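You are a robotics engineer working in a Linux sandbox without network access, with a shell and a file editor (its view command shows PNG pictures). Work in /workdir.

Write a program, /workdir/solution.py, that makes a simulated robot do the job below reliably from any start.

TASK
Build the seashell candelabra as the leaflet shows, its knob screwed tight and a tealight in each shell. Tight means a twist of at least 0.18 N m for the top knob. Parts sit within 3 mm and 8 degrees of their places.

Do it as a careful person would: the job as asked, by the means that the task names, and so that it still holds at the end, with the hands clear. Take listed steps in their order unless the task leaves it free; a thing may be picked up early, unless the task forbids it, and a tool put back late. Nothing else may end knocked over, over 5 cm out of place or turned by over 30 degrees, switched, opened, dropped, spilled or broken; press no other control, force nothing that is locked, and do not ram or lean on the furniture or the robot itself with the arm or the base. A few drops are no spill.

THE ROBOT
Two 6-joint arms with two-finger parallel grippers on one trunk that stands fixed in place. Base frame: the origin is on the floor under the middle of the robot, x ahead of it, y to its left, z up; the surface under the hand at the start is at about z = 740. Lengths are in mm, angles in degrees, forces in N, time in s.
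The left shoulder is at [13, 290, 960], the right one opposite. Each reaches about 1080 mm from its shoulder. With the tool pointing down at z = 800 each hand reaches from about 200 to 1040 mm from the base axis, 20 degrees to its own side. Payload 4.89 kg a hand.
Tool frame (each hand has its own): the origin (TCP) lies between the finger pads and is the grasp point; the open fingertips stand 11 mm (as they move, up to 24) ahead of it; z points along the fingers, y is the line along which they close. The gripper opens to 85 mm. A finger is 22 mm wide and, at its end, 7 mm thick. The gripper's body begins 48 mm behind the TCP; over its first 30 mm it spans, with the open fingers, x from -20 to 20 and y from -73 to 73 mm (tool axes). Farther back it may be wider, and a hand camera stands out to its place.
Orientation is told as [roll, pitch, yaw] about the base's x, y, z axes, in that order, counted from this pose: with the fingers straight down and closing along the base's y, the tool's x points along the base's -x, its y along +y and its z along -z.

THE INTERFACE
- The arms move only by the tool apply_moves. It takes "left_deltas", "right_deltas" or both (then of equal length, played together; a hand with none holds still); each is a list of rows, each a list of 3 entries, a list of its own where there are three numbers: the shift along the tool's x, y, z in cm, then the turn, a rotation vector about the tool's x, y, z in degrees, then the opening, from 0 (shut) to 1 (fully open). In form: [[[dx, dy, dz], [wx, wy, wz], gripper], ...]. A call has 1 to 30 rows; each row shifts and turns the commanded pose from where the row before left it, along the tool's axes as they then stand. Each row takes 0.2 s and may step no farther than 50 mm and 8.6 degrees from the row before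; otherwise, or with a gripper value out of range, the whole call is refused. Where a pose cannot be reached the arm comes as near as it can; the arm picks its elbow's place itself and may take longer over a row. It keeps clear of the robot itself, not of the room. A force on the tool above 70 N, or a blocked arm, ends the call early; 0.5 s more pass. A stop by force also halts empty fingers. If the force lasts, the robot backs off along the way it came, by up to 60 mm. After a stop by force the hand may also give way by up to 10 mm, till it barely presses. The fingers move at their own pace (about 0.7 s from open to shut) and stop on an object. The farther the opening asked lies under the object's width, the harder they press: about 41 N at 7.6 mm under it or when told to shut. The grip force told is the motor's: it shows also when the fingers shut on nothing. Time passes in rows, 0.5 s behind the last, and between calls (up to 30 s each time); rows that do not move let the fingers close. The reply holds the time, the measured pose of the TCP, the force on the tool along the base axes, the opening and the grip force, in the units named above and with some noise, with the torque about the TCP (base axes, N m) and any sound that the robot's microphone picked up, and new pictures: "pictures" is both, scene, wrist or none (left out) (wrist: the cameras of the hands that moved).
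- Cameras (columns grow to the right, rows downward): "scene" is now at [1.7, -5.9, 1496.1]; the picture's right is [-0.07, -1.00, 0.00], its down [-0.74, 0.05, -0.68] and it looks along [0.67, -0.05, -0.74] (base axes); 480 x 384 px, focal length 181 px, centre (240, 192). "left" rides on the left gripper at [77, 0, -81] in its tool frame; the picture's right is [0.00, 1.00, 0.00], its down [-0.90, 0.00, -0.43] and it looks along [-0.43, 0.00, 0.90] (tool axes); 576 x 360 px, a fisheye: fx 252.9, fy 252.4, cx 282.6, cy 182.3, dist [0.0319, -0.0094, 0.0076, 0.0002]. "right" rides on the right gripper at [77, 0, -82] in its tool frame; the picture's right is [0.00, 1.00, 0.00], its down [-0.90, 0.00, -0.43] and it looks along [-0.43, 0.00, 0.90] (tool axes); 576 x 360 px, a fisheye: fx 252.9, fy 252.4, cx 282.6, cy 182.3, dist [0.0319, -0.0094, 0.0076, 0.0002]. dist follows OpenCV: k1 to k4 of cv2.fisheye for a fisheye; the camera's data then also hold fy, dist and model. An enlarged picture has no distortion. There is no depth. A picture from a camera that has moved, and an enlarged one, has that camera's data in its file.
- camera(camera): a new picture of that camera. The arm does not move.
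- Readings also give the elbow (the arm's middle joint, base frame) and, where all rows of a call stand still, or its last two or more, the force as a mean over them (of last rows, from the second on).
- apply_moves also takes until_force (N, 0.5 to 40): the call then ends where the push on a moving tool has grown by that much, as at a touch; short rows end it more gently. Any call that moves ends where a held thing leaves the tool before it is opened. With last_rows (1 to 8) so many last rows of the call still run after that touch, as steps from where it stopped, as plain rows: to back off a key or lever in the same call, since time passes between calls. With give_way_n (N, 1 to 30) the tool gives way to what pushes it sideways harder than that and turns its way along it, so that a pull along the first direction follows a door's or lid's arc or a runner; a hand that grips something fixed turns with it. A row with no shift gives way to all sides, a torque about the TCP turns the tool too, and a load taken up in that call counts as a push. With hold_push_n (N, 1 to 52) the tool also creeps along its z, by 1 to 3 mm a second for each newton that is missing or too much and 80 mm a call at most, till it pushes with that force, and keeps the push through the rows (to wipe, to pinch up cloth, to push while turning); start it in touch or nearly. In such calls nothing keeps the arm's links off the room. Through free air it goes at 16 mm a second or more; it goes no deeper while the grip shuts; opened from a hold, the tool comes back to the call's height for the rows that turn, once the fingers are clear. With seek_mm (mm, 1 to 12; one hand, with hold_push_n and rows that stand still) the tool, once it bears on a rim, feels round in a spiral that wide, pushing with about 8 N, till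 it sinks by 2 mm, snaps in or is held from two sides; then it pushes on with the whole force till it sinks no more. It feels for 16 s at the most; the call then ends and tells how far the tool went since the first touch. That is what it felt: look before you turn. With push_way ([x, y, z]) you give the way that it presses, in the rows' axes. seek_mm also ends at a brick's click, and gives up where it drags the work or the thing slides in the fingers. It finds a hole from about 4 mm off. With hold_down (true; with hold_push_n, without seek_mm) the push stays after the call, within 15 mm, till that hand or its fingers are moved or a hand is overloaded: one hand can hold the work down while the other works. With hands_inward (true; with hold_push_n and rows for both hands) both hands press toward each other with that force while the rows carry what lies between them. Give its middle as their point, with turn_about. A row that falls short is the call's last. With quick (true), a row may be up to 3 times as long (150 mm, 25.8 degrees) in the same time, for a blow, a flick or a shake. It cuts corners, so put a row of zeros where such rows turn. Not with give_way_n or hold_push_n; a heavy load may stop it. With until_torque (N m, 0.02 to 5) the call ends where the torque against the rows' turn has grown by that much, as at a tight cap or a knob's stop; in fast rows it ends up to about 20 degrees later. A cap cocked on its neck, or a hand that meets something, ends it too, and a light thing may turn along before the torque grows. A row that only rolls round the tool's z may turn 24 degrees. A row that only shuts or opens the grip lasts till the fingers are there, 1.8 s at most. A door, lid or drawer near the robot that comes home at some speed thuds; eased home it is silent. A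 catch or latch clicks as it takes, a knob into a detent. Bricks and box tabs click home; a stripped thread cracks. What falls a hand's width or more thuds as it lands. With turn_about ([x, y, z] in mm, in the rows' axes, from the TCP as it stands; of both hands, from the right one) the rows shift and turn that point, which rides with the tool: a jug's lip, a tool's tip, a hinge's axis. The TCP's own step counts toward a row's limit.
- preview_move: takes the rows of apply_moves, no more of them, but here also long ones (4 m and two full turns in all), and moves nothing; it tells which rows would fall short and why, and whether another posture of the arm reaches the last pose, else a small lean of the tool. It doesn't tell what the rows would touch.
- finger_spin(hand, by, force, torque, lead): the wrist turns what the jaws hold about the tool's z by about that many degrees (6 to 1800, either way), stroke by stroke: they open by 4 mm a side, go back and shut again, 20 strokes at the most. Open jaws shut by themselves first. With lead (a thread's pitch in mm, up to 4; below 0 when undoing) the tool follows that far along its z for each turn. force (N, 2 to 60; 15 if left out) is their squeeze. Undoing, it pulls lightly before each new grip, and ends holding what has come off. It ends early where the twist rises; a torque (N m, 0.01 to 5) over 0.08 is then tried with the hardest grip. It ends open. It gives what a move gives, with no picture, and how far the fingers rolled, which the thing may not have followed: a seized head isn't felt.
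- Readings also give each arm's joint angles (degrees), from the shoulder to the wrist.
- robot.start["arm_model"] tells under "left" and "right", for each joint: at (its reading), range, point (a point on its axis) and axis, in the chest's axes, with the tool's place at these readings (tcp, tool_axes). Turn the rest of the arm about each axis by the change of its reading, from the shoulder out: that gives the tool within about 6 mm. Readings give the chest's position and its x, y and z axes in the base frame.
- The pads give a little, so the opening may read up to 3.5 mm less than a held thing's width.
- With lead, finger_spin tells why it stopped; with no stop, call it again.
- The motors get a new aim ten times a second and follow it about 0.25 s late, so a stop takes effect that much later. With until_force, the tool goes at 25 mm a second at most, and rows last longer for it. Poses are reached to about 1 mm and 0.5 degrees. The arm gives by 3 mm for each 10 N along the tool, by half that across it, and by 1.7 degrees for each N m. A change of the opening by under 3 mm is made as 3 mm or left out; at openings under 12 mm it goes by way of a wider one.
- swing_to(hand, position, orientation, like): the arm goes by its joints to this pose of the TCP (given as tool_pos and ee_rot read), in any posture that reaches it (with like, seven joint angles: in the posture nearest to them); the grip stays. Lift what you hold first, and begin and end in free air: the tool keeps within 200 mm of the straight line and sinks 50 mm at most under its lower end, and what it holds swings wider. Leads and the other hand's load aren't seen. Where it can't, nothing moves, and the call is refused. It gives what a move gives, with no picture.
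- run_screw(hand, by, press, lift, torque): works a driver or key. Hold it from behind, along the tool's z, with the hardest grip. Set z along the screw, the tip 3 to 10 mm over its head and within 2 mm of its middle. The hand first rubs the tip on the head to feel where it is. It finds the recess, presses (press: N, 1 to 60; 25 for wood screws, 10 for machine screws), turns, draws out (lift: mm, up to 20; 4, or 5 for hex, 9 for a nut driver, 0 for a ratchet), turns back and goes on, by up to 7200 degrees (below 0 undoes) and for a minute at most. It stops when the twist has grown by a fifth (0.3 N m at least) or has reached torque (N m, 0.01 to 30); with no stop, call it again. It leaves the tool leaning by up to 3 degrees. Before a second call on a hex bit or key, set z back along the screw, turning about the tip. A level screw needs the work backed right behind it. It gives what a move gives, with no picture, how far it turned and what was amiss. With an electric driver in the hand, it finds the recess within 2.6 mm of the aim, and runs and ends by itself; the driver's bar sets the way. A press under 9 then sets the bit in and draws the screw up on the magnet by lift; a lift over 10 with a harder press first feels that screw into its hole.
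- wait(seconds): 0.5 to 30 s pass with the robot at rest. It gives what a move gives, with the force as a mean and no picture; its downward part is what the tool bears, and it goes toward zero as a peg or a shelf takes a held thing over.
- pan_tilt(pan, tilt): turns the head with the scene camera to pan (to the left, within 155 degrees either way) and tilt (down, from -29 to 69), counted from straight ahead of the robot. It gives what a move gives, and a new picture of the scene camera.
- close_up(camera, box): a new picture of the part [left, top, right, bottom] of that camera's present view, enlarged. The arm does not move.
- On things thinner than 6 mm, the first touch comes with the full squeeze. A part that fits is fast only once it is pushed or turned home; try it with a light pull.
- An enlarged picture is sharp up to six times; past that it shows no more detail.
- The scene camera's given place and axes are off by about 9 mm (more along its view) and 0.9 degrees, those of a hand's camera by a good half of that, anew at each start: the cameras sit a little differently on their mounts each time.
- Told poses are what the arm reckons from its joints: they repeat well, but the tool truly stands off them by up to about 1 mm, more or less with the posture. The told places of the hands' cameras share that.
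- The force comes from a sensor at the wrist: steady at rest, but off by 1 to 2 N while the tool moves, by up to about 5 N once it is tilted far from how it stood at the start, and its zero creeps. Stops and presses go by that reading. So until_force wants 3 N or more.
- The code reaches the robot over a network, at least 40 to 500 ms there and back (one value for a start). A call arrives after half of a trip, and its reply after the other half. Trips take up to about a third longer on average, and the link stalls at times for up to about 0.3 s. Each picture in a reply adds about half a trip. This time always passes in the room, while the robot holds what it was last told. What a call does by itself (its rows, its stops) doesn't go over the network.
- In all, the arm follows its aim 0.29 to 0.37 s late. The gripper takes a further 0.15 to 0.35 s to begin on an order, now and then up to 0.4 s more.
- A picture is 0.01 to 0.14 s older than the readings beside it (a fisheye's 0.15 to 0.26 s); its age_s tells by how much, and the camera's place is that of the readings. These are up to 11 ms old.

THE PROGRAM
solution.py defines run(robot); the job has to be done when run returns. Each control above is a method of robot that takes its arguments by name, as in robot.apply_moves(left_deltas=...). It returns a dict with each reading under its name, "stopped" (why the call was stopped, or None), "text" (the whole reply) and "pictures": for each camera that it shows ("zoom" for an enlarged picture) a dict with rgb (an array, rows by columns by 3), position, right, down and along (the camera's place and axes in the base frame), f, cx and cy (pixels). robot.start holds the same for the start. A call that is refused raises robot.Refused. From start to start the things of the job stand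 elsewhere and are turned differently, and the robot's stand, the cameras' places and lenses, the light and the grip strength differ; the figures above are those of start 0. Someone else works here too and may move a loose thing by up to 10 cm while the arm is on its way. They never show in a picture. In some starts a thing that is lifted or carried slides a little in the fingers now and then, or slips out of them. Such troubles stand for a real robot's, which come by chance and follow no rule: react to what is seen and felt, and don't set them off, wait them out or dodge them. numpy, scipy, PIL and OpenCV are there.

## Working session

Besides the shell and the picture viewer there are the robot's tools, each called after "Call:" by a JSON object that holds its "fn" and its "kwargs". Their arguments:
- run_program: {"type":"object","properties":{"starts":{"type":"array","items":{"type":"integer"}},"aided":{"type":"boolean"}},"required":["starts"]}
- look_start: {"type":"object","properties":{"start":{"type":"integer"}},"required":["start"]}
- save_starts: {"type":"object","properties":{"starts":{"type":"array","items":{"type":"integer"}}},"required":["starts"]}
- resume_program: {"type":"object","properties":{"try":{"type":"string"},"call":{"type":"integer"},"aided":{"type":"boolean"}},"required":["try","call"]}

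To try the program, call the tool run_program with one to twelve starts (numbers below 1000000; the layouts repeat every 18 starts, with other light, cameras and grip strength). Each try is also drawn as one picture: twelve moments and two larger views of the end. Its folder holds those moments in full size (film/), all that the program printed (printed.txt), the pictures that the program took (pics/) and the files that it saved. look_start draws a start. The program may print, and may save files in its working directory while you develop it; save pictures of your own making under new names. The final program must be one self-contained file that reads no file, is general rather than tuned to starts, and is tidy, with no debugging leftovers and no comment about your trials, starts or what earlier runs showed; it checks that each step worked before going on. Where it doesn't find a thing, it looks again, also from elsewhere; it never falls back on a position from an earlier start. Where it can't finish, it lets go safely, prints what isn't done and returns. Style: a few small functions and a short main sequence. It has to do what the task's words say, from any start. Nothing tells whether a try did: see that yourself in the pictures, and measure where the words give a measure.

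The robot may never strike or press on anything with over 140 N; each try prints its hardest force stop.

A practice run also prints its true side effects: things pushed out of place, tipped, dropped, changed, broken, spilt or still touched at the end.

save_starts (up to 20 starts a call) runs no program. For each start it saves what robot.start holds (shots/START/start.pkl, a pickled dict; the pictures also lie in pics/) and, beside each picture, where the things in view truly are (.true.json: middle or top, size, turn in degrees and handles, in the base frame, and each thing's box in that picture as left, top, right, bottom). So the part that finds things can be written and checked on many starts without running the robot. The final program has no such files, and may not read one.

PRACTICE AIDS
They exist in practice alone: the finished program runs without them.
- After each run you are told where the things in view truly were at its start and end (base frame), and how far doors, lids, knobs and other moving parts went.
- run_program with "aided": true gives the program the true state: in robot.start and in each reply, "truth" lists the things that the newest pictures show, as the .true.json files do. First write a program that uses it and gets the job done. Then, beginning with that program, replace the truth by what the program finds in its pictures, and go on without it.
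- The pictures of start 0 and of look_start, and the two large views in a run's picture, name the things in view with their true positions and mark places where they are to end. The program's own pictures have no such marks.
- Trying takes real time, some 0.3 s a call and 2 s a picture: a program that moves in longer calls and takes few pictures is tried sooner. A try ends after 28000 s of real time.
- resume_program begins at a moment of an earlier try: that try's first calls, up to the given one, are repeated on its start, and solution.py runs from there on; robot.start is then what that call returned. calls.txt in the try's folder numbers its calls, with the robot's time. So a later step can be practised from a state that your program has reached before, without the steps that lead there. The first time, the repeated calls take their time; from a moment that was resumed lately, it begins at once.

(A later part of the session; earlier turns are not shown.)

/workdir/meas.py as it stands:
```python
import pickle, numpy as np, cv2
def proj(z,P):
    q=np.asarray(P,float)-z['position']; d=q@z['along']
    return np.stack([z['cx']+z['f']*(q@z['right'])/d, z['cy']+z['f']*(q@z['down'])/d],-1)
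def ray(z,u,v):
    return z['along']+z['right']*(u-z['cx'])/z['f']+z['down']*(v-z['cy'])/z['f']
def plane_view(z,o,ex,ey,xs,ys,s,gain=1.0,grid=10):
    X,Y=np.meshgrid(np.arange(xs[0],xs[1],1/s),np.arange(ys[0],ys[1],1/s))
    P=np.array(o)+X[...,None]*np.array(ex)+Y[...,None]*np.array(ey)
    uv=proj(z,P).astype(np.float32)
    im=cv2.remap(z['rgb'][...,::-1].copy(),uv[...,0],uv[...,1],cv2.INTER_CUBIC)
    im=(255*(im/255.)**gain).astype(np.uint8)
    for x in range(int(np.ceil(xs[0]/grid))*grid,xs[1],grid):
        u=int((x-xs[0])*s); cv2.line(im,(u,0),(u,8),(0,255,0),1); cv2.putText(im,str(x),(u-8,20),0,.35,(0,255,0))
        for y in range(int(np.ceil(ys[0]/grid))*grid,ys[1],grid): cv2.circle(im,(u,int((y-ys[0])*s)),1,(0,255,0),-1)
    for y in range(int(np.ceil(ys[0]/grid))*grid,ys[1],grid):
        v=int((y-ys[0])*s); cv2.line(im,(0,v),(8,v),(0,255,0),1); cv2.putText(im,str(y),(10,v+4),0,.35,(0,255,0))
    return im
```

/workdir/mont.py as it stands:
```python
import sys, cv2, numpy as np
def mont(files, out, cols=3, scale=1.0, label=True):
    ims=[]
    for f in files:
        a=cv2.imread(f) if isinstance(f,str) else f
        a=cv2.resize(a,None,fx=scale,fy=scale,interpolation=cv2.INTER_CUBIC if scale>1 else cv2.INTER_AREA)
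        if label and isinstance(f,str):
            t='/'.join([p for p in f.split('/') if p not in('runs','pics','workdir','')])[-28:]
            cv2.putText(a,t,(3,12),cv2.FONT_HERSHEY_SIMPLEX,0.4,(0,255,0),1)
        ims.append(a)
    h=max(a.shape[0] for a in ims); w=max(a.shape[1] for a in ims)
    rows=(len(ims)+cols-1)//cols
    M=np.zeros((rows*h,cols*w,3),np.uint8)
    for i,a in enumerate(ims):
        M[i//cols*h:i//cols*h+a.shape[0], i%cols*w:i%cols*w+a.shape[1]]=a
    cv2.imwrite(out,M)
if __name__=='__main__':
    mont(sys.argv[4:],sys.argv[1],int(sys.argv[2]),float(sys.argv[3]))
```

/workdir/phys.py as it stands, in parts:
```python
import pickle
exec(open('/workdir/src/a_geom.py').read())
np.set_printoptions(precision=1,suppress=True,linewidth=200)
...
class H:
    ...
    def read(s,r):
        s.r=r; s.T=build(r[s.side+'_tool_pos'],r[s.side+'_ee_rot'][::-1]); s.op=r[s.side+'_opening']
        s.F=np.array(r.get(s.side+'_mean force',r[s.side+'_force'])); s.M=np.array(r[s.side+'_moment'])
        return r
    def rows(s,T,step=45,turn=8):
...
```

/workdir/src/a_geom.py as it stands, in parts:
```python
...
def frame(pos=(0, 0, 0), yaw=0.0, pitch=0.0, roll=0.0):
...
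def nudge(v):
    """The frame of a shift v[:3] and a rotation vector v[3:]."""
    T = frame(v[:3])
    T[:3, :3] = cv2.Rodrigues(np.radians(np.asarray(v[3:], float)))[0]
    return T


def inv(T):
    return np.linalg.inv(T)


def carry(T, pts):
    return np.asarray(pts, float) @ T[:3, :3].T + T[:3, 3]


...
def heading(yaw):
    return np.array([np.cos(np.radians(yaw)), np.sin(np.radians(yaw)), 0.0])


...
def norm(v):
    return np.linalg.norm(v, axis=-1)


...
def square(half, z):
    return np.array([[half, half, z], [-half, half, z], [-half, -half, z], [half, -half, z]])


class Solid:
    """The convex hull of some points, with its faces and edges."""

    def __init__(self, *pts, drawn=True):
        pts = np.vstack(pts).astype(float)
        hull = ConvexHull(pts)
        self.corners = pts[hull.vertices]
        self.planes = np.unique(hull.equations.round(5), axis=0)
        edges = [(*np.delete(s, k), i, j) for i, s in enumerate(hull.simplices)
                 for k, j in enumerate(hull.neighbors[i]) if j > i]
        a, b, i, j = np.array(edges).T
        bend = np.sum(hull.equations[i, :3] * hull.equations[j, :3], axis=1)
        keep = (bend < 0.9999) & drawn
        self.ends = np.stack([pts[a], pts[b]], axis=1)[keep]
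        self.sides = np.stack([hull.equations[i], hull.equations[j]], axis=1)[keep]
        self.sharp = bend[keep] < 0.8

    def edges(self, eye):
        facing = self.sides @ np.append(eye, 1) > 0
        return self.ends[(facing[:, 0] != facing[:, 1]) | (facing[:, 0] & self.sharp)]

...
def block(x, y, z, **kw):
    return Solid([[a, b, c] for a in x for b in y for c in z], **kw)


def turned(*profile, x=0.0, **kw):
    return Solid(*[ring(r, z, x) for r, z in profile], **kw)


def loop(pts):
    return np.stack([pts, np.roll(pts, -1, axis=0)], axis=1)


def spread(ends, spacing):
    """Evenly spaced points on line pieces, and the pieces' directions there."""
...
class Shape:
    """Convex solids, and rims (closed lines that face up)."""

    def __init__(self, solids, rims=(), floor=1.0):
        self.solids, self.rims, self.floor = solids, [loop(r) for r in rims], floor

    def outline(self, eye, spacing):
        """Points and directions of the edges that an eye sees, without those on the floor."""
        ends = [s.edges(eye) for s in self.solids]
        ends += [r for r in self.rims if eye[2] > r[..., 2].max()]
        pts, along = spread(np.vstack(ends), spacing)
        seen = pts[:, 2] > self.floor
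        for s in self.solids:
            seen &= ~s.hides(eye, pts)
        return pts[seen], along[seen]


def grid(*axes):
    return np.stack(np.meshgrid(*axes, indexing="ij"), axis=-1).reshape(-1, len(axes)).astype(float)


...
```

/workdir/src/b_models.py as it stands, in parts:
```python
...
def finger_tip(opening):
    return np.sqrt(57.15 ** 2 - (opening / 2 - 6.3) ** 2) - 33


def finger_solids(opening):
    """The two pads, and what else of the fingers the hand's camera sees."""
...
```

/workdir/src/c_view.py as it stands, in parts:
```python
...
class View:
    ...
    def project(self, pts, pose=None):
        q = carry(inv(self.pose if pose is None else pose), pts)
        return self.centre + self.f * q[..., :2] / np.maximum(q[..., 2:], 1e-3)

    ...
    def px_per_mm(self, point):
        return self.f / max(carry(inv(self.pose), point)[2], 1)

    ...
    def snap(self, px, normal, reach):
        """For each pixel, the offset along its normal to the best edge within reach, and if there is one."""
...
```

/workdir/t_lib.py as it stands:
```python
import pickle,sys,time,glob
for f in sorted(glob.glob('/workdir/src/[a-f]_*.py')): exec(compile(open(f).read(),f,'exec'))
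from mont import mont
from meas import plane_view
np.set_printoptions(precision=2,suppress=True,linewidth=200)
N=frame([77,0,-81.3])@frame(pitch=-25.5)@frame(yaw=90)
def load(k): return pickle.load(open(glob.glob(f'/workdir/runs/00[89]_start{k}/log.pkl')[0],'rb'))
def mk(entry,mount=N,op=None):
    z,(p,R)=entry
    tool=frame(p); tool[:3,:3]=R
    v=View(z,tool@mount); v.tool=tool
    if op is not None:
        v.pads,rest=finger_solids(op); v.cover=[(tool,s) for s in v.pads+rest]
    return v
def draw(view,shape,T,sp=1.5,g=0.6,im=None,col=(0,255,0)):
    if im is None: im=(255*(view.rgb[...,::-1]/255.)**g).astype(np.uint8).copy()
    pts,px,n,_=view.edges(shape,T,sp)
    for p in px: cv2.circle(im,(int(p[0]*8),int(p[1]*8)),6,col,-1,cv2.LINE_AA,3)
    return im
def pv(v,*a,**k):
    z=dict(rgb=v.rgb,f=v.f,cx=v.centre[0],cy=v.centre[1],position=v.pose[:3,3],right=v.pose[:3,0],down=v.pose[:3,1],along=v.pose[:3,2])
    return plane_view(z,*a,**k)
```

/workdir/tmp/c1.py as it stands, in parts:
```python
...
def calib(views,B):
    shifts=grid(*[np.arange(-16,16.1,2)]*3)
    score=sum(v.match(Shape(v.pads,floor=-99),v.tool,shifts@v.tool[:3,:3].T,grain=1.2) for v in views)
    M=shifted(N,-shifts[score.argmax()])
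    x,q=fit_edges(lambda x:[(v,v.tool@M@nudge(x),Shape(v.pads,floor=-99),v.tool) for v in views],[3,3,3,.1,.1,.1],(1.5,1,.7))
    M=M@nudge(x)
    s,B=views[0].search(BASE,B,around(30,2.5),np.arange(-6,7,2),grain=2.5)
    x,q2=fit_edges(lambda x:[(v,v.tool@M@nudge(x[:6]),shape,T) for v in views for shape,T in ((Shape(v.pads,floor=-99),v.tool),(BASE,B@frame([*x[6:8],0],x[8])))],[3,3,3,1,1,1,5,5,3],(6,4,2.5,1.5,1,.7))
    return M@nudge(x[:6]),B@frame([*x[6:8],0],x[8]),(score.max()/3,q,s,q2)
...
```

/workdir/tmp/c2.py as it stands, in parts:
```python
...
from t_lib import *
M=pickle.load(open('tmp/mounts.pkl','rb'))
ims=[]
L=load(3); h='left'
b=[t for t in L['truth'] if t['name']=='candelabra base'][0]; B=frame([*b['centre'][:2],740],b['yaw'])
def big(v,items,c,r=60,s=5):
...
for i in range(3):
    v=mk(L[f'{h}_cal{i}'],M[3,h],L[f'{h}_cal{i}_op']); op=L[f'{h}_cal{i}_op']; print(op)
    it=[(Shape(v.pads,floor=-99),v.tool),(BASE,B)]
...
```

View /workdir/tmp/a.png

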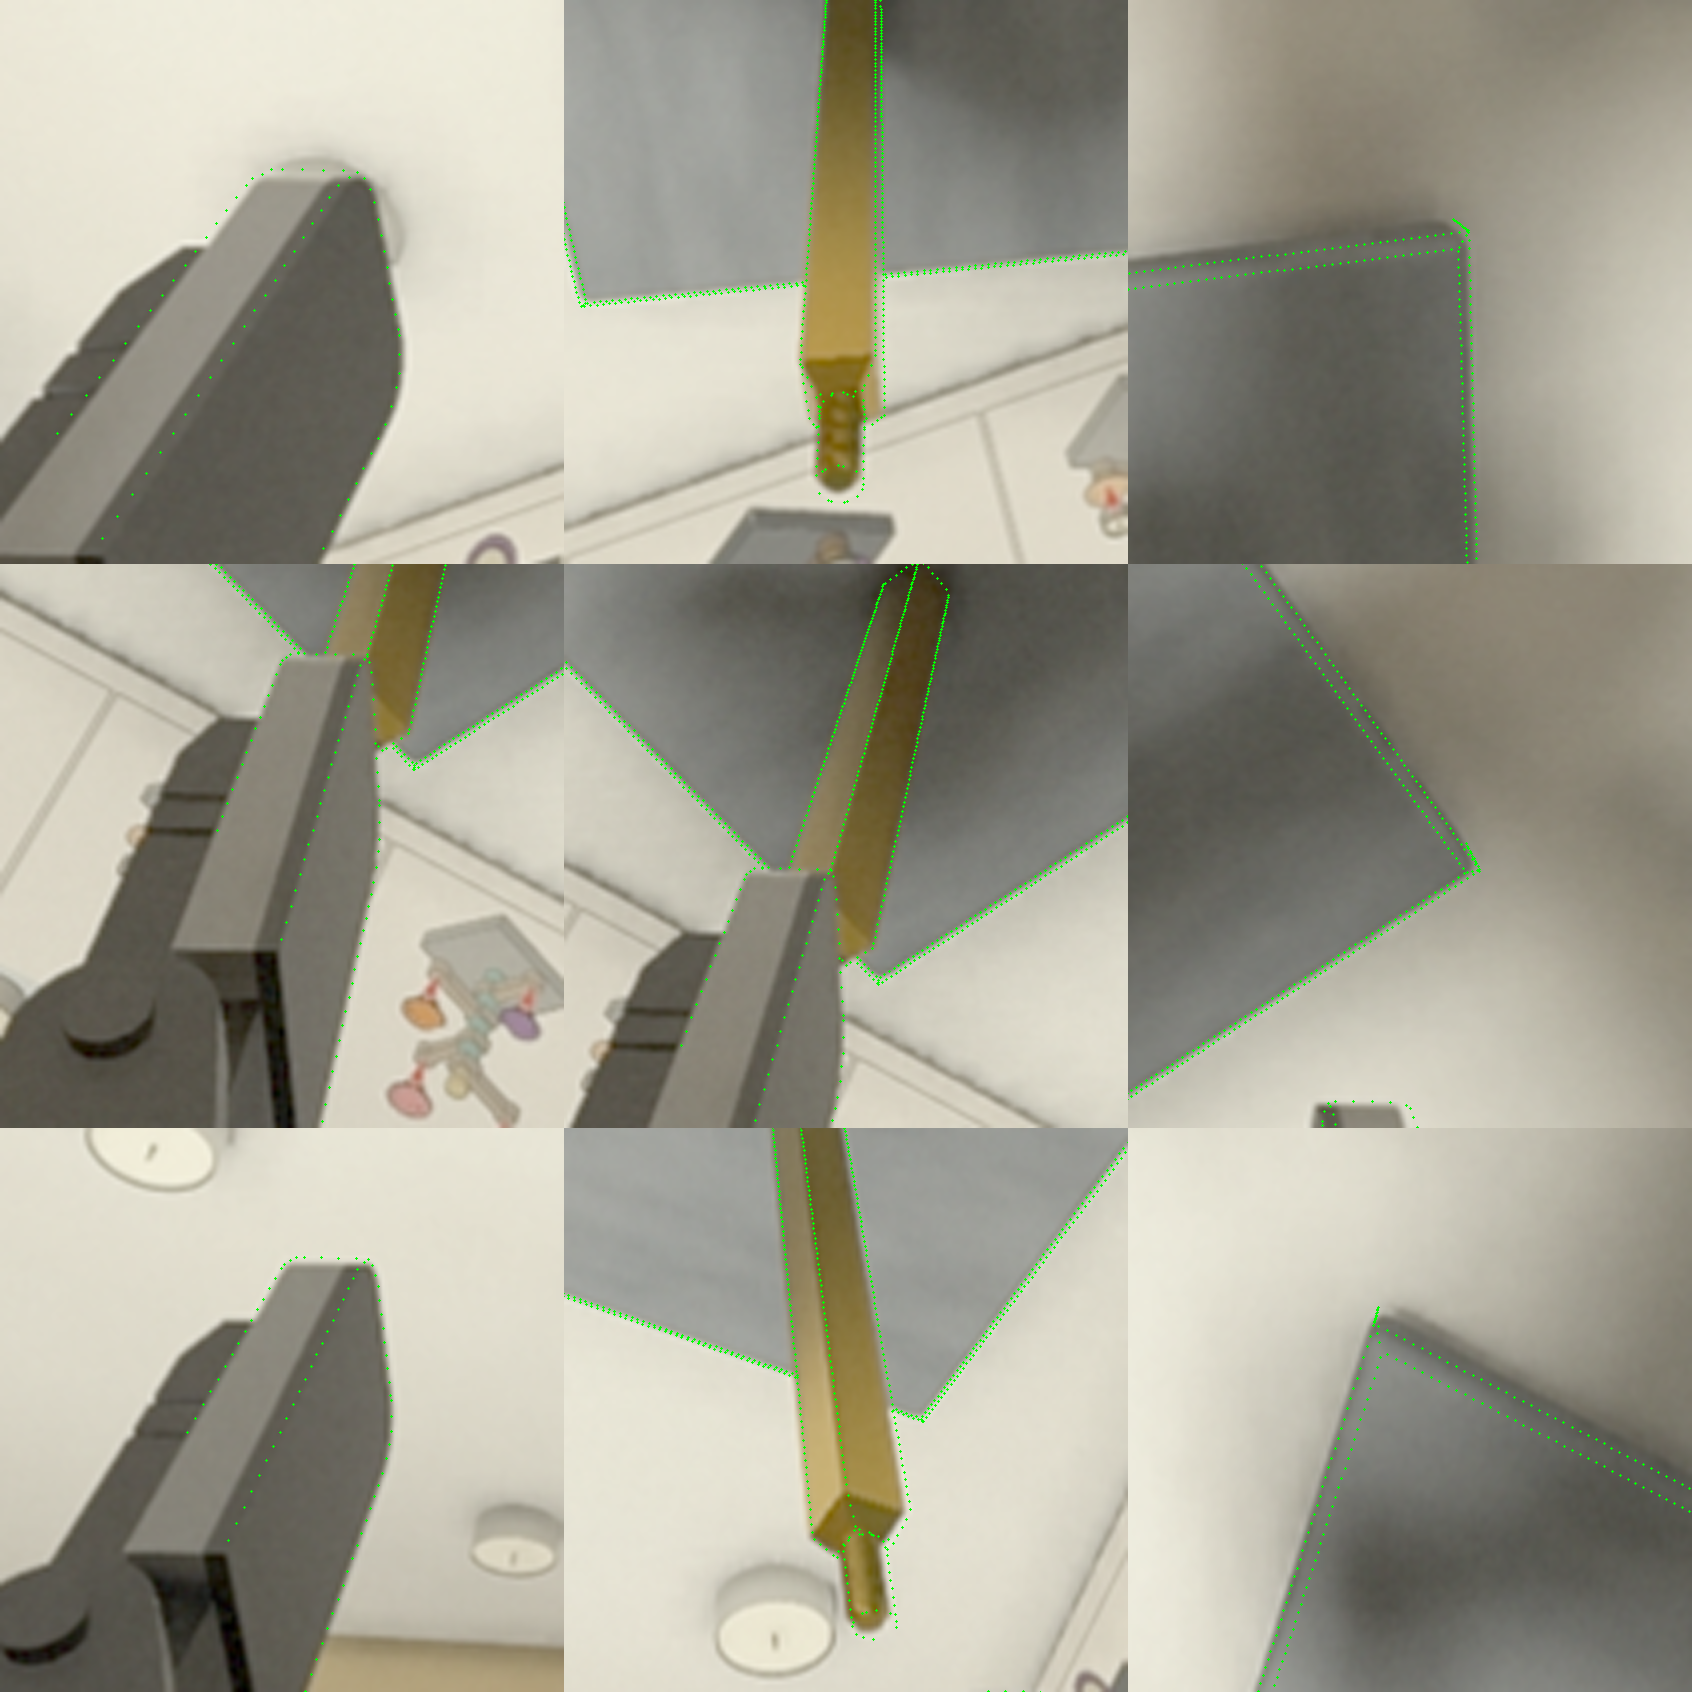

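```bash
cd /workdir; python3 - <<'E'
s=open('src/a_geom.py').read()
s=s.replace('''    """The convex hull of some points, with its faces and edges."""

    def __init__(self, *pts, drawn=True):''','''    """The convex hull of some points. Pictures show its contour, and creases of over `crease` degrees."""

    def __init__(self, *pts, drawn=True, crease=50):''').replace("self.sharp = bend[keep] < 0.8","self.sharp = bend[keep] < np.cos(np.radians(crease))")
s=s.replace('''    """Convex solids, and rims (closed lines that face up)."""

    def __init__(self, solids, rims=(), floor=1.0):
        self.solids, self.rims, self.floor = solids, [loop(r) for r in rims], floor
''','''    """Convex solids, and further lines that show on them."""

    def __init__(self, solids, lines=(), floor=1.0):
        self.solids, self.lines, self.floor = solids, list(lines), floor
''').replace('''        ends = [s.edges(eye) for s in self.solids]
        ends += [r for r in self.rims if eye[2] > r[..., 2].max()]
        pts, along = spread(np.vstack(ends), spacing)
''','''        pts, along = spread(np.vstack([s.edges(eye) for s in self.solids] + self.lines), spacing)
''')
open('src/a_geom.py','w').write(s)
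E
cat > tmp/c3.py <<'E'
import sys; sys.path.insert(0,'/workdir')
from t_lib import *
M=pickle.load(open('tmp/mounts.pkl','rb'))
names='tip tipop inner crease outer yop xh back corner half ztop post taper stud top'.split()
P=dict(zip(names,[0,0,.3,1.5,6.7,0,11,37.5,4.5,75,20.5,5,154.8,2.9,172]))
def pads(P,op):
    tip=finger_tip(op)+P['tip']+P['tipop']*(op/85)**3; half=op/2+P['yop']*op/85; r=P['corner']; X=P['xh']
    prof=[(X,-P['back']),(X,-r),(X-.3*r,-.3*r),(X-r,0)]; so=[]; li=[]
    for s in (1,-1):
        so.append(Solid([[e*x,s*(half+y),tip+z] for x,z in prof for e in (1,-1) for y in (P['inner'],P['outer'])],crease=180))
        c=np.array([[X,s*(half+y),tip+z] for y,z in ((P['crease'],-r),(P['crease'],-P['back']),(P['outer'],-P['back']))])
        li.append(loop(c)[:2])
    return Shape(so,li,floor=-99)
def base(P):
    return Shape([Solid(square(P['half'],2),square(P['half'],P['ztop']),square(73.5,22),crease=180),
              Solid(square(P['post'],22),square(P['post'],P['taper']),square(2.9,159.3),crease=20),
              turned((P['stud'],159.3),(P['stud'],P['top']-1),(P['stud']-1,P['top']),crease=180)],floor=3)
def segs(shape,eye):
    return np.vstack([s.edges(eye) for s in shape.solids]+shape.lines)
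def nearest(ends,pts):
    a,b=ends[:,0],ends[:,1]; d=b-a
    t=np.clip(((pts[:,None]-a)*d).sum(-1)/(d*d).sum(-1),0,1); c=a+t[...,None]*d
    k=norm(c-pts[:,None]).argmin(1); return c[np.arange(len(pts)),k]
sets=[]
for k in range(18):
    L=load(k); b=[t for t in L['truth'] if t['name']=='candelabra base'][0]
    for h in ('left','right'):
        vs=[mk(L[f'{h}_cal{i}'],M[k,h]) for i in range(3)]
        for i,v in enumerate(vs): v.op=L[f'{h}_cal{i}_op']
        D=inv(N)@M[k,h]
        sets.append(dict(k=k,h=h,vs=vs,B=frame([*b['centre'][:2],740],b['yaw']),x=np.r_[D[:3,3],Rotation.from_matrix(D[:3,:3]).as_rotvec(degrees=True),0,0,0]))
pri=np.array([5,5,7,.35,.35,.35,.6,.6,.3])
for it,reach in enumerate([2,1.5,1.2,1,1,1,1]):
    ng=len(names); H=np.zeros((ng,ng)); g=np.zeros(ng); keep=[]; tot=[]
    B0=base(P); Bs=[base({**P,n:P[n]+.1}) if i>=9 else None for i,n in enumerate(names)]
    for S in sets:
        x=S['x']; rows=[]; 
        def frames(x,v): return v.tool@N@nudge(x[:6]),S['B']@frame([*x[6:8],0],x[8])
        for v in S['vs']:
            p0=pads(P,v.op); v.cover=[(v.tool,s) for s in p0.solids+finger_solids(v.op)[1][0:4:2]+finger_solids(v.op+6)[1][4:]]
            C,T=frames(x,v); v.pose=C
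            for which,sh in enumerate((p0,B0)):
                if which: v.cover+=[(v.tool,s) for s in finger_solids(v.op)[1]]
                F=(v.tool,T)[which]
                pts,px,n,_=v.edges(sh,F,1.5 if which else .8); off,ok=v.snap(px,n,max(2,reach*v.px_per_mm(F[:3,3])))
                pts,px,n,off=pts[ok],px[ok],n[ok],off[ok]
                J=np.zeros((len(pts),9+ng))
                for j in range(9):
                    C2,T2=frames(x+.01*np.eye(9)[j],v); J[:,j]=((v.project(carry((v.tool,T2)[which],pts),C2)-px)*n).sum(1)/.01
                eye=carry(inv(F),C[:3,3])
                for j,nm in enumerate(names):
                    if (j>=9)!=bool(which): continue
                    s2=Bs[j] if which else pads({**P,nm:P[nm]+.1},v.op)
                    q=nearest(segs(s2,eye),pts); d=((v.project(carry(F,q))-px)*n).sum(1)/.1
                    J[:,9+j]=np.where(norm(q-pts)<.3,d,0)
                rows.append(np.c_[J,-off])
        R=np.vstack(rows); J,r=R[:,:-1],R[:,-1]
        st=np.zeros(9)
        for _ in range(4):
            w=1/(.4**2+(r+J[:,:9]@st)**2)/40
            A=J[:,:9].T*w@J[:,:9]+np.diag(pri**-2); b=J[:,:9].T*w@r+x/pri**2; st=-np.linalg.solve(A,b)
        C=J[:,:9].T*w@J[:,9:]
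        H+=J[:,9:].T*w@J[:,9:]-C.T@np.linalg.solve(A,C); g+=J[:,9:].T*w@r-C.T@np.linalg.solve(A,b); keep.append((A,b,C)); tot.append(np.median(abs(r+J[:,:9]@st)))
    d=-np.linalg.solve(H+np.eye(ng)*2,g)
    for j,n in enumerate(names): P[n]+=d[j]
    for S,(A,b,C) in zip(sets,keep): S['x']=S['x']-np.linalg.solve(A,b+C@d)
    X=np.array([S['x'] for S in sets]); print(it,round(np.mean(tot),3),{n:round(float(P[n]),2) for n in names}); print('  mean',X.mean(0),'sd',X.std(0))
pickle.dump({(S['k'],S['h']):N@nudge(S['x'][:6]) for S in sets},open('tmp/mounts2.pkl','wb'))
E
time python3 tmp/c3.py
```

```text
0 0.719 {'tip': -0.46, 'tipop': -0.13, 'inner': 0.2, 'crease': 1.6, 'outer': 6.74, 'yop': 0.01, 'xh': 11.01, 'back': 37.65, 'corner': 4.44, 'half': 75.13, 'ztop': 19.71, 'post': 4.96, 'taper': 154.73, 'stud': 2.85, 'top': 172.23}
  mean [-0.28 -1.03  2.32 -0.11  0.01 -0.01  0.06  0.02 -0.06] sd [4.1  3.76 6.51 0.27 0.3  0.3  0.37 0.41 0.12]
1 0.333 {'tip': -0.76, 'tipop': -0.17, 'inner': 0.13, 'crease': 1.62, 'outer': 6.72, 'yop': -0.07, 'xh': 10.95, 'back': 37.71, 'corner': 4.43, 'half': 75.08, 'ztop': 19.5, 'post': 4.93, 'taper': 154.77, 'stud': 2.83, 'top': 172.43}
  mean [-0.2  -0.87  1.62 -0.08 -0.    0.02  0.09  0.02 -0.06] sd [3.99 3.84 6.51 0.3  0.29 0.29 0.42 0.55 0.14]
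2 0.247 {'tip': -0.93, 'tipop': -0.2, 'inner': 0.11, 'crease': 1.63, 'outer': 6.71, 'yop': -0.1, 'xh': 10.92, 'back': 37.79, 'corner': 4.47, 'half': 75.02, 'ztop': 19.54, 'post': 4.92, 'taper': 154.84, 'stud': 2.83, 'top': 172.57}
  mean [-0.17 -0.61  1.2  -0.03 -0.01  0.01  0.11  0.02 -0.04] sd [4.   3.86 6.47 0.29 0.29 0.28 0.4  0.59 0.17]
3 0.227 {'tip': -0.99, 'tipop': -0.23, 'inner': 0.09, 'crease': 1.64, 'outer': 6.71, 'yop': -0.12, 'xh': 10.9, 'back': 37.87, 'corner': 4.49, 'half': 74.95, 'ztop': 19.68, 'post': 4.92, 'taper': 154.88, 'stud': 2.83, 'top': 172.66}
  mean [-0.15 -0.4   0.96  0.   -0.02  0.01  0.11  0.02 -0.04] sd [4.02 3.84 6.44 0.28 0.29 0.29 0.4  0.59 0.17]
4 0.22 {'tip': -0.95, 'tipop': -0.27, 'inner': 0.09, 'crease': 1.64, 'outer': 6.7, 'yop': -0.15, 'xh': 10.89, 'back': 37.97, 'corner': 4.53, 'half': 74.88, 'ztop': 19.84, 'post': 4.92, 'taper': 154.89, 'stud': 2.84, 'top': 172.71}
  mean [-0.15 -0.25  0.84  0.03 -0.02  0.01  0.11  0.03 -0.03] sd [4.01 3.78 6.39 0.27 0.29 0.29 0.39 0.59 0.17]
5 0.216 {'tip': -0.83, 'tipop': -0.31, 'inner': 0.1, 'crease': 1.64, 'outer': 6.71, 'yop': -0.14, 'xh': 10.89, 'back': 38.19, 'corner': 4.62, 'half': 74.84, 'ztop': 20.0, 'post': 4.93, 'taper': 154.89, 'stud': 2.84, 'top': 172.74}
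  mean [-0.14 -0.18  0.63  0.04 -0.02  0.02  0.1   0.04 -0.03] sd [4.01 3.7  6.34 0.27 0.29 0.29 0.39 0.57 0.18]
6 0.207 {'tip': -0.68, 'tipop': -0.35, 'inner': 0.1, 'crease': 1.64, 'outer': 6.71, 'yop': -0.12, 'xh': 10.91, 'back': 38.41, 'corner': 4.68, 'half': 74.8, 'ztop': 20.16, 'post': 4.93, 'taper': 154.89, 'stud': 2.84, 'top': 172.75}
  mean [-0.14 -0.12  0.44  0.04 -0.02  0.02  0.09  0.04 -0.02] sd [4.01 3.61 6.29 0.26 0.29 0.29 0.39 0.57 0.18]
real	0m47.215s
user	0m45.242s
sys	0m2.111s
```

```bash
cd /workdir; sed -i 's/enumerate(\[2,1.5,1.2,1,1,1,1\])/enumerate([2,1.5,1.2]+[1]*17)/' tmp/c3.py; cat >> tmp/c3.py <<'E'
def big(v,items,c,r=60,s=5):
    c=np.array(c); im=cv2.resize(cv2.getRectSubPix((255*(v.rgb[...,::-1]/255.)**.5).astype(np.uint8),(2*r+1,2*r+1),tuple(map(float,c))),None,fx=s,fy=s,interpolation=cv2.INTER_CUBIC)
    for sh,T in items:
        for p in v.edges(sh,T,1.5)[1]: cv2.circle(im,tuple(((p-c+r+.5)*s).astype(int)),1,(0,255,0),-1)
    return im
S=sets[6]; x=S['x']; ims=[]
for v in S['vs'][::2]:
    v.pose=v.tool@N@nudge(x[:6]); B=S['B']@frame([*x[6:8],0],x[8]); v.cover=[]
    it=[(pads(P,v.op),v.tool),(base(P),B)]
    ims+=[big(v,it,v.project(carry(v.tool,[5,-v.op/2-4,-5])),80,3),big(v,it,v.project(carry(B,[0,0,130])),80,3),big(v,it,v.project(carry(B,[-65,65,10])),80,3)]
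mont(ims,'tmp/a.png',3,1)
E
python3 tmp/c3.py | tail -6
```

```text
17 0.167 {'tip': -0.04, 'tipop': -0.22, 'inner': 0.11, 'crease': 1.65, 'outer': 6.72, 'yop': -0.08, 'xh': 10.91, 'back': 38.88, 'corner': 4.62, 'half': 74.73, 'ztop': 20.45, 'post': 4.93, 'taper': 154.86, 'stud': 2.85, 'top': 172.59}
  mean [-0.15 -0.12  0.2   0.03 -0.02  0.02  0.03  0.04 -0.02] sd [4.   3.33 6.27 0.28 0.29 0.3  0.41 0.57 0.21]
18 0.167 {'tip': -0.05, 'tipop': -0.22, 'inner': 0.11, 'crease': 1.65, 'outer': 6.72, 'yop': -0.08, 'xh': 10.91, 'back': 38.87, 'corner': 4.62, 'half': 74.74, 'ztop': 20.41, 'post': 4.93, 'taper': 154.85, 'stud': 2.85, 'top': 172.59}
  mean [-0.15 -0.11  0.2   0.04 -0.02  0.02  0.03  0.04 -0.02] sd [4.   3.33 6.27 0.28 0.29 0.3  0.41 0.57 0.21]
19 0.166 {'tip': -0.05, 'tipop': -0.21, 'inner': 0.11, 'crease': 1.65, 'outer': 6.72, 'yop': -0.08, 'xh': 10.91, 'back': 38.86, 'corner': 4.61, 'half': 74.74, 'ztop': 20.38, 'post': 4.93, 'taper': 154.84, 'stud': 2.85, 'top': 172.58}
  mean [-0.15 -0.11  0.2   0.04 -0.02  0.02  0.03  0.04 -0.02] sd [4.   3.33 6.27 0.28 0.29 0.3  0.41 0.57 0.21]
```

View /workdir/tmp/a.png

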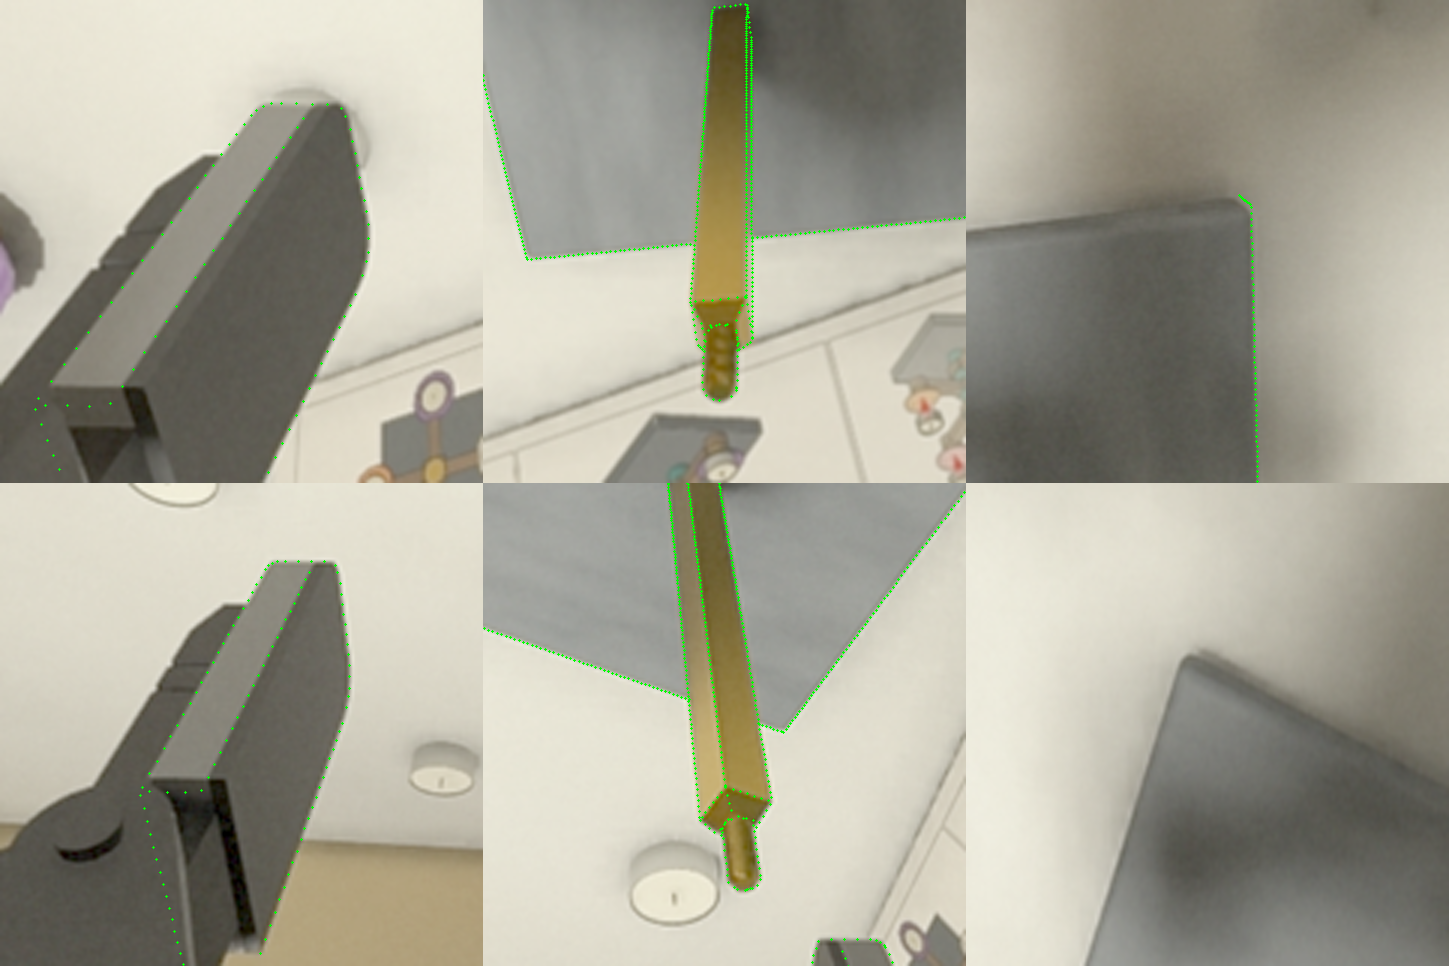

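```bash
cd /workdir; cat > src/b_models.py <<'E'


# ---------------------------------------------------------------- the hand's shape (tool frame)

def finger_tip(opening):
    return np.sqrt(57.15 ** 2 - (opening / 2 - 6.3) ** 2) - 33


def finger_shapes(opening):
    """The shape of the two pads, and solids for all that the fingers hide from the hand's camera."""
    tip, half, pads, seams, rest = finger_tip(opening), opening / 2, [], [], []
    profile = [(10.9, -37.5), (10.9, -4.6), (9.5, -1.4), (6.3, 0)]
    for s in (1, -1):
        pads.append(Solid([[e * x, s * (half + y), tip + z] for x, z in profile for e in (1, -1) for y in (0.1, 6.7)],
                          crease=180))
        seams.append(grid([10.9], [s * (half + 1.6)], [tip - 5, tip - 37])[None])
        rest.append(Solid(grid([-8, 8], s * (half + np.array([6.7, 13])), [tip - 5]),
                          grid([-15, 15], s * (half + np.array([9, 24])), [tip - 37]), drawn=False))
        rest.append(Solid(grid([-15, 15], s * (half + np.array([0, 32])), [tip - 37.5]),
                          grid([-20, 20], [s * 8, s * 73], [-70]), drawn=False))
    return Shape(pads, seams, floor=tip - 36), pads + rest + [block((-37, 37), (-37, 37), (-80, -52), drawn=False)]


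# ---------------------------------------------------------------- the parts (z = 0 is their underside)

TABLE = 740.0
PLATE_TOP, POST_TOP = 22, 173
BASE = Shape([Solid(square(74.8, 2), square(74.8, 20.4), square(73.5, PLATE_TOP), crease=180),
              Solid(square(4.95, PLATE_TOP), square(4.95, 154.9), square(2.9, 159.3), crease=20),
              turned((2.85, 159.3), (2.85, 171.6), (1.9, 172.6), crease=180)], floor=3)
E
python3 - <<'E'
s=open('/workdir/t_lib.py').read()
s=s.replace("v.pads,rest=finger_solids(op); v.cover=[(tool,s) for s in v.pads+rest]","v.pads,rest=finger_shapes(op); v.cover=[(tool,s) for s in rest]")
open('/workdir/t_lib.py','w').write(s)
s=open('/workdir/tmp/c1.py').read()
s=s.replace("Shape(v.pads,floor=-99)","v.pads").replace("grid(*[np.arange(-16,16.1,2)]*3)","grid(np.arange(-20,21,2),np.arange(-16,17,2),np.arange(-24,25,2))").replace("[3,3,3,1,1,1,5,5,3]","[3,3,3,.3,.3,.3,5,5,3]").replace("(6,4,2.5,1.5,1,.7)","(5,4,3,2,1.5,1,1,.7,.7)")
open('/workdir/tmp/c1.py','w').write(s)
E
python3 tmp/c1.py
```

```text
0 left mount [-8.94  1.17  7.28] [ 0.06 -0.31  0.47] base err [-0.28  0.3 ] -0.4 [0.81 0.99 0.78 0.94] 0.5
0 right mount [ -0.66   0.71 -10.26] [-0.25  0.55  0.08] base err [-0.42  0.26] -0.2 [0.77 0.98 0.83 0.93] 0.4
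1 left mount [ -4.6   -1.   -10.14] [-0.21 -0.23  0.38] base err [-0.55 -0.05] -0.5 [0.77 0.98 0.74 0.91] 0.4
1 right mount [-2.   -3.65 -6.75] [0.66 0.26 0.4 ] base err [-0.18  0.54] -0.1 [0.77 0.99 0.75 0.94] 0.4
2 left mount [-2.32  3.72  1.7 ] [-0.25  0.6   0.36] base err [ 0.01 -0.28] 0.5 [0.79 0.99 0.8  0.92] 0.3
2 right mount [ 2.21  1.73 -2.59] [ 0.2  -0.48 -0.45] base err [-1.22 -0.07] 0.7 [0.77 0.97 0.8  0.93] 0.4
3 left mount [ 2.14  2.69 -0.3 ] [-0.35 -0.21 -0.93] base err [-0.16  0.13] -0.2 [0.82 1.   0.83 0.91] 0.3
3 right mount [ 5.28 -0.34  0.98] [ 0.16  0.13 -0.34] base err [0.08 0.53] 0.1 [0.8  0.99 0.65 0.9 ] 0.4
4 left mount [-0.26 -6.69 -6.04] [ 0.07  0.32 -0.29] base err [0.67 0.87] 0.1 [0.81 0.99 0.77 0.92] 0.4
4 right mount [-2.81  0.82  1.78] [-0.45 -0.44  0.21] base err [-1.08  0.37] -0.2 [0.81 0.97 0.74 0.94] 0.4
5 left mount [-1.5   4.58  1.47] [-0.26 -0.33 -0.03] base err [-0.12  0.64] 0.1 [0.79 0.98 0.75 0.9 ] 0.4
5 right mount [-4.17 -2.27 -5.37] [-0.03  0.48 -0.28] base err [-0.44 -0.02] 0.7 [0.78 0.98 0.62 0.85] 0.4
6 left mount [ 2.89 -0.06 12.28] [ 0.1  -0.15  0.02] base err [ 0.2  -0.01] -0.5 [0.8  0.99 0.83 0.95] 0.4
6 right mount [ 0.65 -3.17  3.19] [-0.07 -0.44 -0.15] base err [0.33 0.33] -0.2 [0.8  0.99 0.81 0.88] 0.4
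7 left mount [-2.97  6.5  13.65] [ 0.15  0.07 -0.31] base err [1.04 0.58] -0.4 [0.82 0.99 0.85 0.96] 0.4
7 right mount [ -6.52   2.69 -10.46] [ 0.11 -0.   -0.09] base err [0.68 0.11] -0.2 [0.78 0.98 0.81 0.95] 0.4
8 left mount [-1.68  0.26 -2.28] [-0.25  0.27  0.41] base err [0.07 0.01] -0.3 [0.8  0.99 0.77 0.94] 0.4
8 right mount [ 5.15 -1.01 -2.37] [ 0.34  0.35 -0.12] base err [-0.51  0.41] -0.3 [0.79 0.99 0.76 0.93] 0.4
9 left mount [ 9.9  -1.11 -2.68] [ 0.03 -0.34 -0.04] base err [-1.1   0.01] 0.4 [0.77 0.99 0.77 0.93] 0.4
9 right mount [-1.57 -5.57  6.51] [-0.16  0.24 -0.23] base err [-0.38 -0.98] 0.3 [0.77 0.97 0.75 0.93] 0.4
10 left mount [ 5.31 -0.79  2.93] [ 0.58 -0.09 -0.63] base err [-0.8   0.22] -0.3 [0.81 0.99 0.8  0.93] 0.4
10 right mount [-5.18  2.22  6.02] [ 0.35 -0.28  0.06] base err [-0.28  0.62] -0.2 [0.81 0.98 0.71 0.93] 0.4
11 left mount [-7.22  0.94  1.75] [0.12 0.57 0.06] base err [-0.23 -1.02] -0.2 [0.79 0.98 0.82 0.95] 0.4
11 right mount [ 1.9   2.09 -0.85] [ 0.18 -0.37  0.13] base err [-0.42 -0.04] -0.2 [0.77 0.99 0.64 0.94] 0.4
12 left mount [-0.53  1.89 -0.16] [ 0.08 -0.11 -0.07] base err [-0.36  0.21] 0.3 [0.79 0.99 0.81 0.9 ] 0.4
12 right mount [-0.78 -3.59  3.15] [-0.1  -0.11 -0.06] base err [-0.16  0.63] 0.4 [0.8  1.   0.78 0.95] 0.4
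13 left mount [ 3.67 -5.18 10.52] [-0.03  0.18 -0.1 ] base err [-0.13 -0.77] -0.2 [0.85 0.99 0.8  0.9 ] 0.4
13 right mount [-1.41 -0.23 -8.16] [ 0.   -0.09  0.1 ] base err [-0.57  0.07] -0.2 [0.81 0.97 0.76 0.92] 0.4
14 left mount [0.41 4.47 7.64] [-0.56 -0.38  0.63] base err [-0.62  0.4 ] 0.3 [0.81 0.98 0.77 0.91] 0.4
14 right mount [-2.33 -3.73 -2.9 ] [ 0.29 -0.02 -0.48] base err [1.07 0.59] 0.5 [0.79 0.98 0.75 0.95] 0.4
15 left mount [ 3.84 -9.67  4.17] [-0.35  0.05  0.5 ] base err [ 0.37 -0.29] -0.3 [0.8  0.99 0.84 0.94] 0.4
15 right mount [-2.66 -0.24 -6.06] [ 0.37 -0.01  0.71] base err [-0.44  0.22] -0.1 [0.78 0.98 0.73 0.89] 0.4
16 left mount [  6.23   2.6  -12.8 ] [-0.13 -0.05  0.23] base err [-0.6   0.68] -0.1 [0.79 0.99 0.71 0.94] 0.4
16 right mount [0.93 0.62 4.89] [ 0.56 -0.01 -0.21] base err [-0.9   0.79] 0.0 [0.76 0.99 0.85 0.94] 0.4
17 left mount [-1.74  2.   -0.27] [-0.17  0.02  0.05] base err [0.48 0.17] 0.4 [0.81 0.99 0.71 0.88] 0.4
17 right mount [4.14 1.75 2.79] [ 0.16  0.36 -0.13] base err [0.17 0.  ] 0.4 [0.76 0.99 0.76 0.92] 0.4
```

```bash
cd /workdir
cat > tmp/s1.py <<'E'
import sys; sys.path.insert(0,'/workdir')
from t_lib import *
M=pickle.load(open('tmp/mounts.pkl','rb')); ims=[]
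for k in range(18):
    L=load(k)
    for n in (1,2,3):
        t=L.get(f'right_look{n}_t')
        if t and t['name']=='shell dish':
            v=mk(L[f'right_look{n}'],M[k,'right']); P=np.array(t['centre']); P[2]=760
            ims.append(pv(v,P,heading(t['yaw']),heading(t['yaw']+90),(-36,36),(-36,36),6,.7))
print(len(ims))
L=pickle.load(open('runs/014_start0/log.pkl','rb'))
v=mk(L['s1_grip'],M[0,'right']); ims=ims[:6]+[pv(v,[586,-157,760],heading(52),heading(142),(-36,36),(-36,36),6,.5)]
v=mk(L['s1_look'],M[0,'right']); ims+=[pv(v,[586,-157,760],heading(52),heading(142),(-36,36),(-36,36),6,.5)]
mont(ims,'tmp/a.png',4,1)
E
python3 tmp/s1.py
```

```text
27
```

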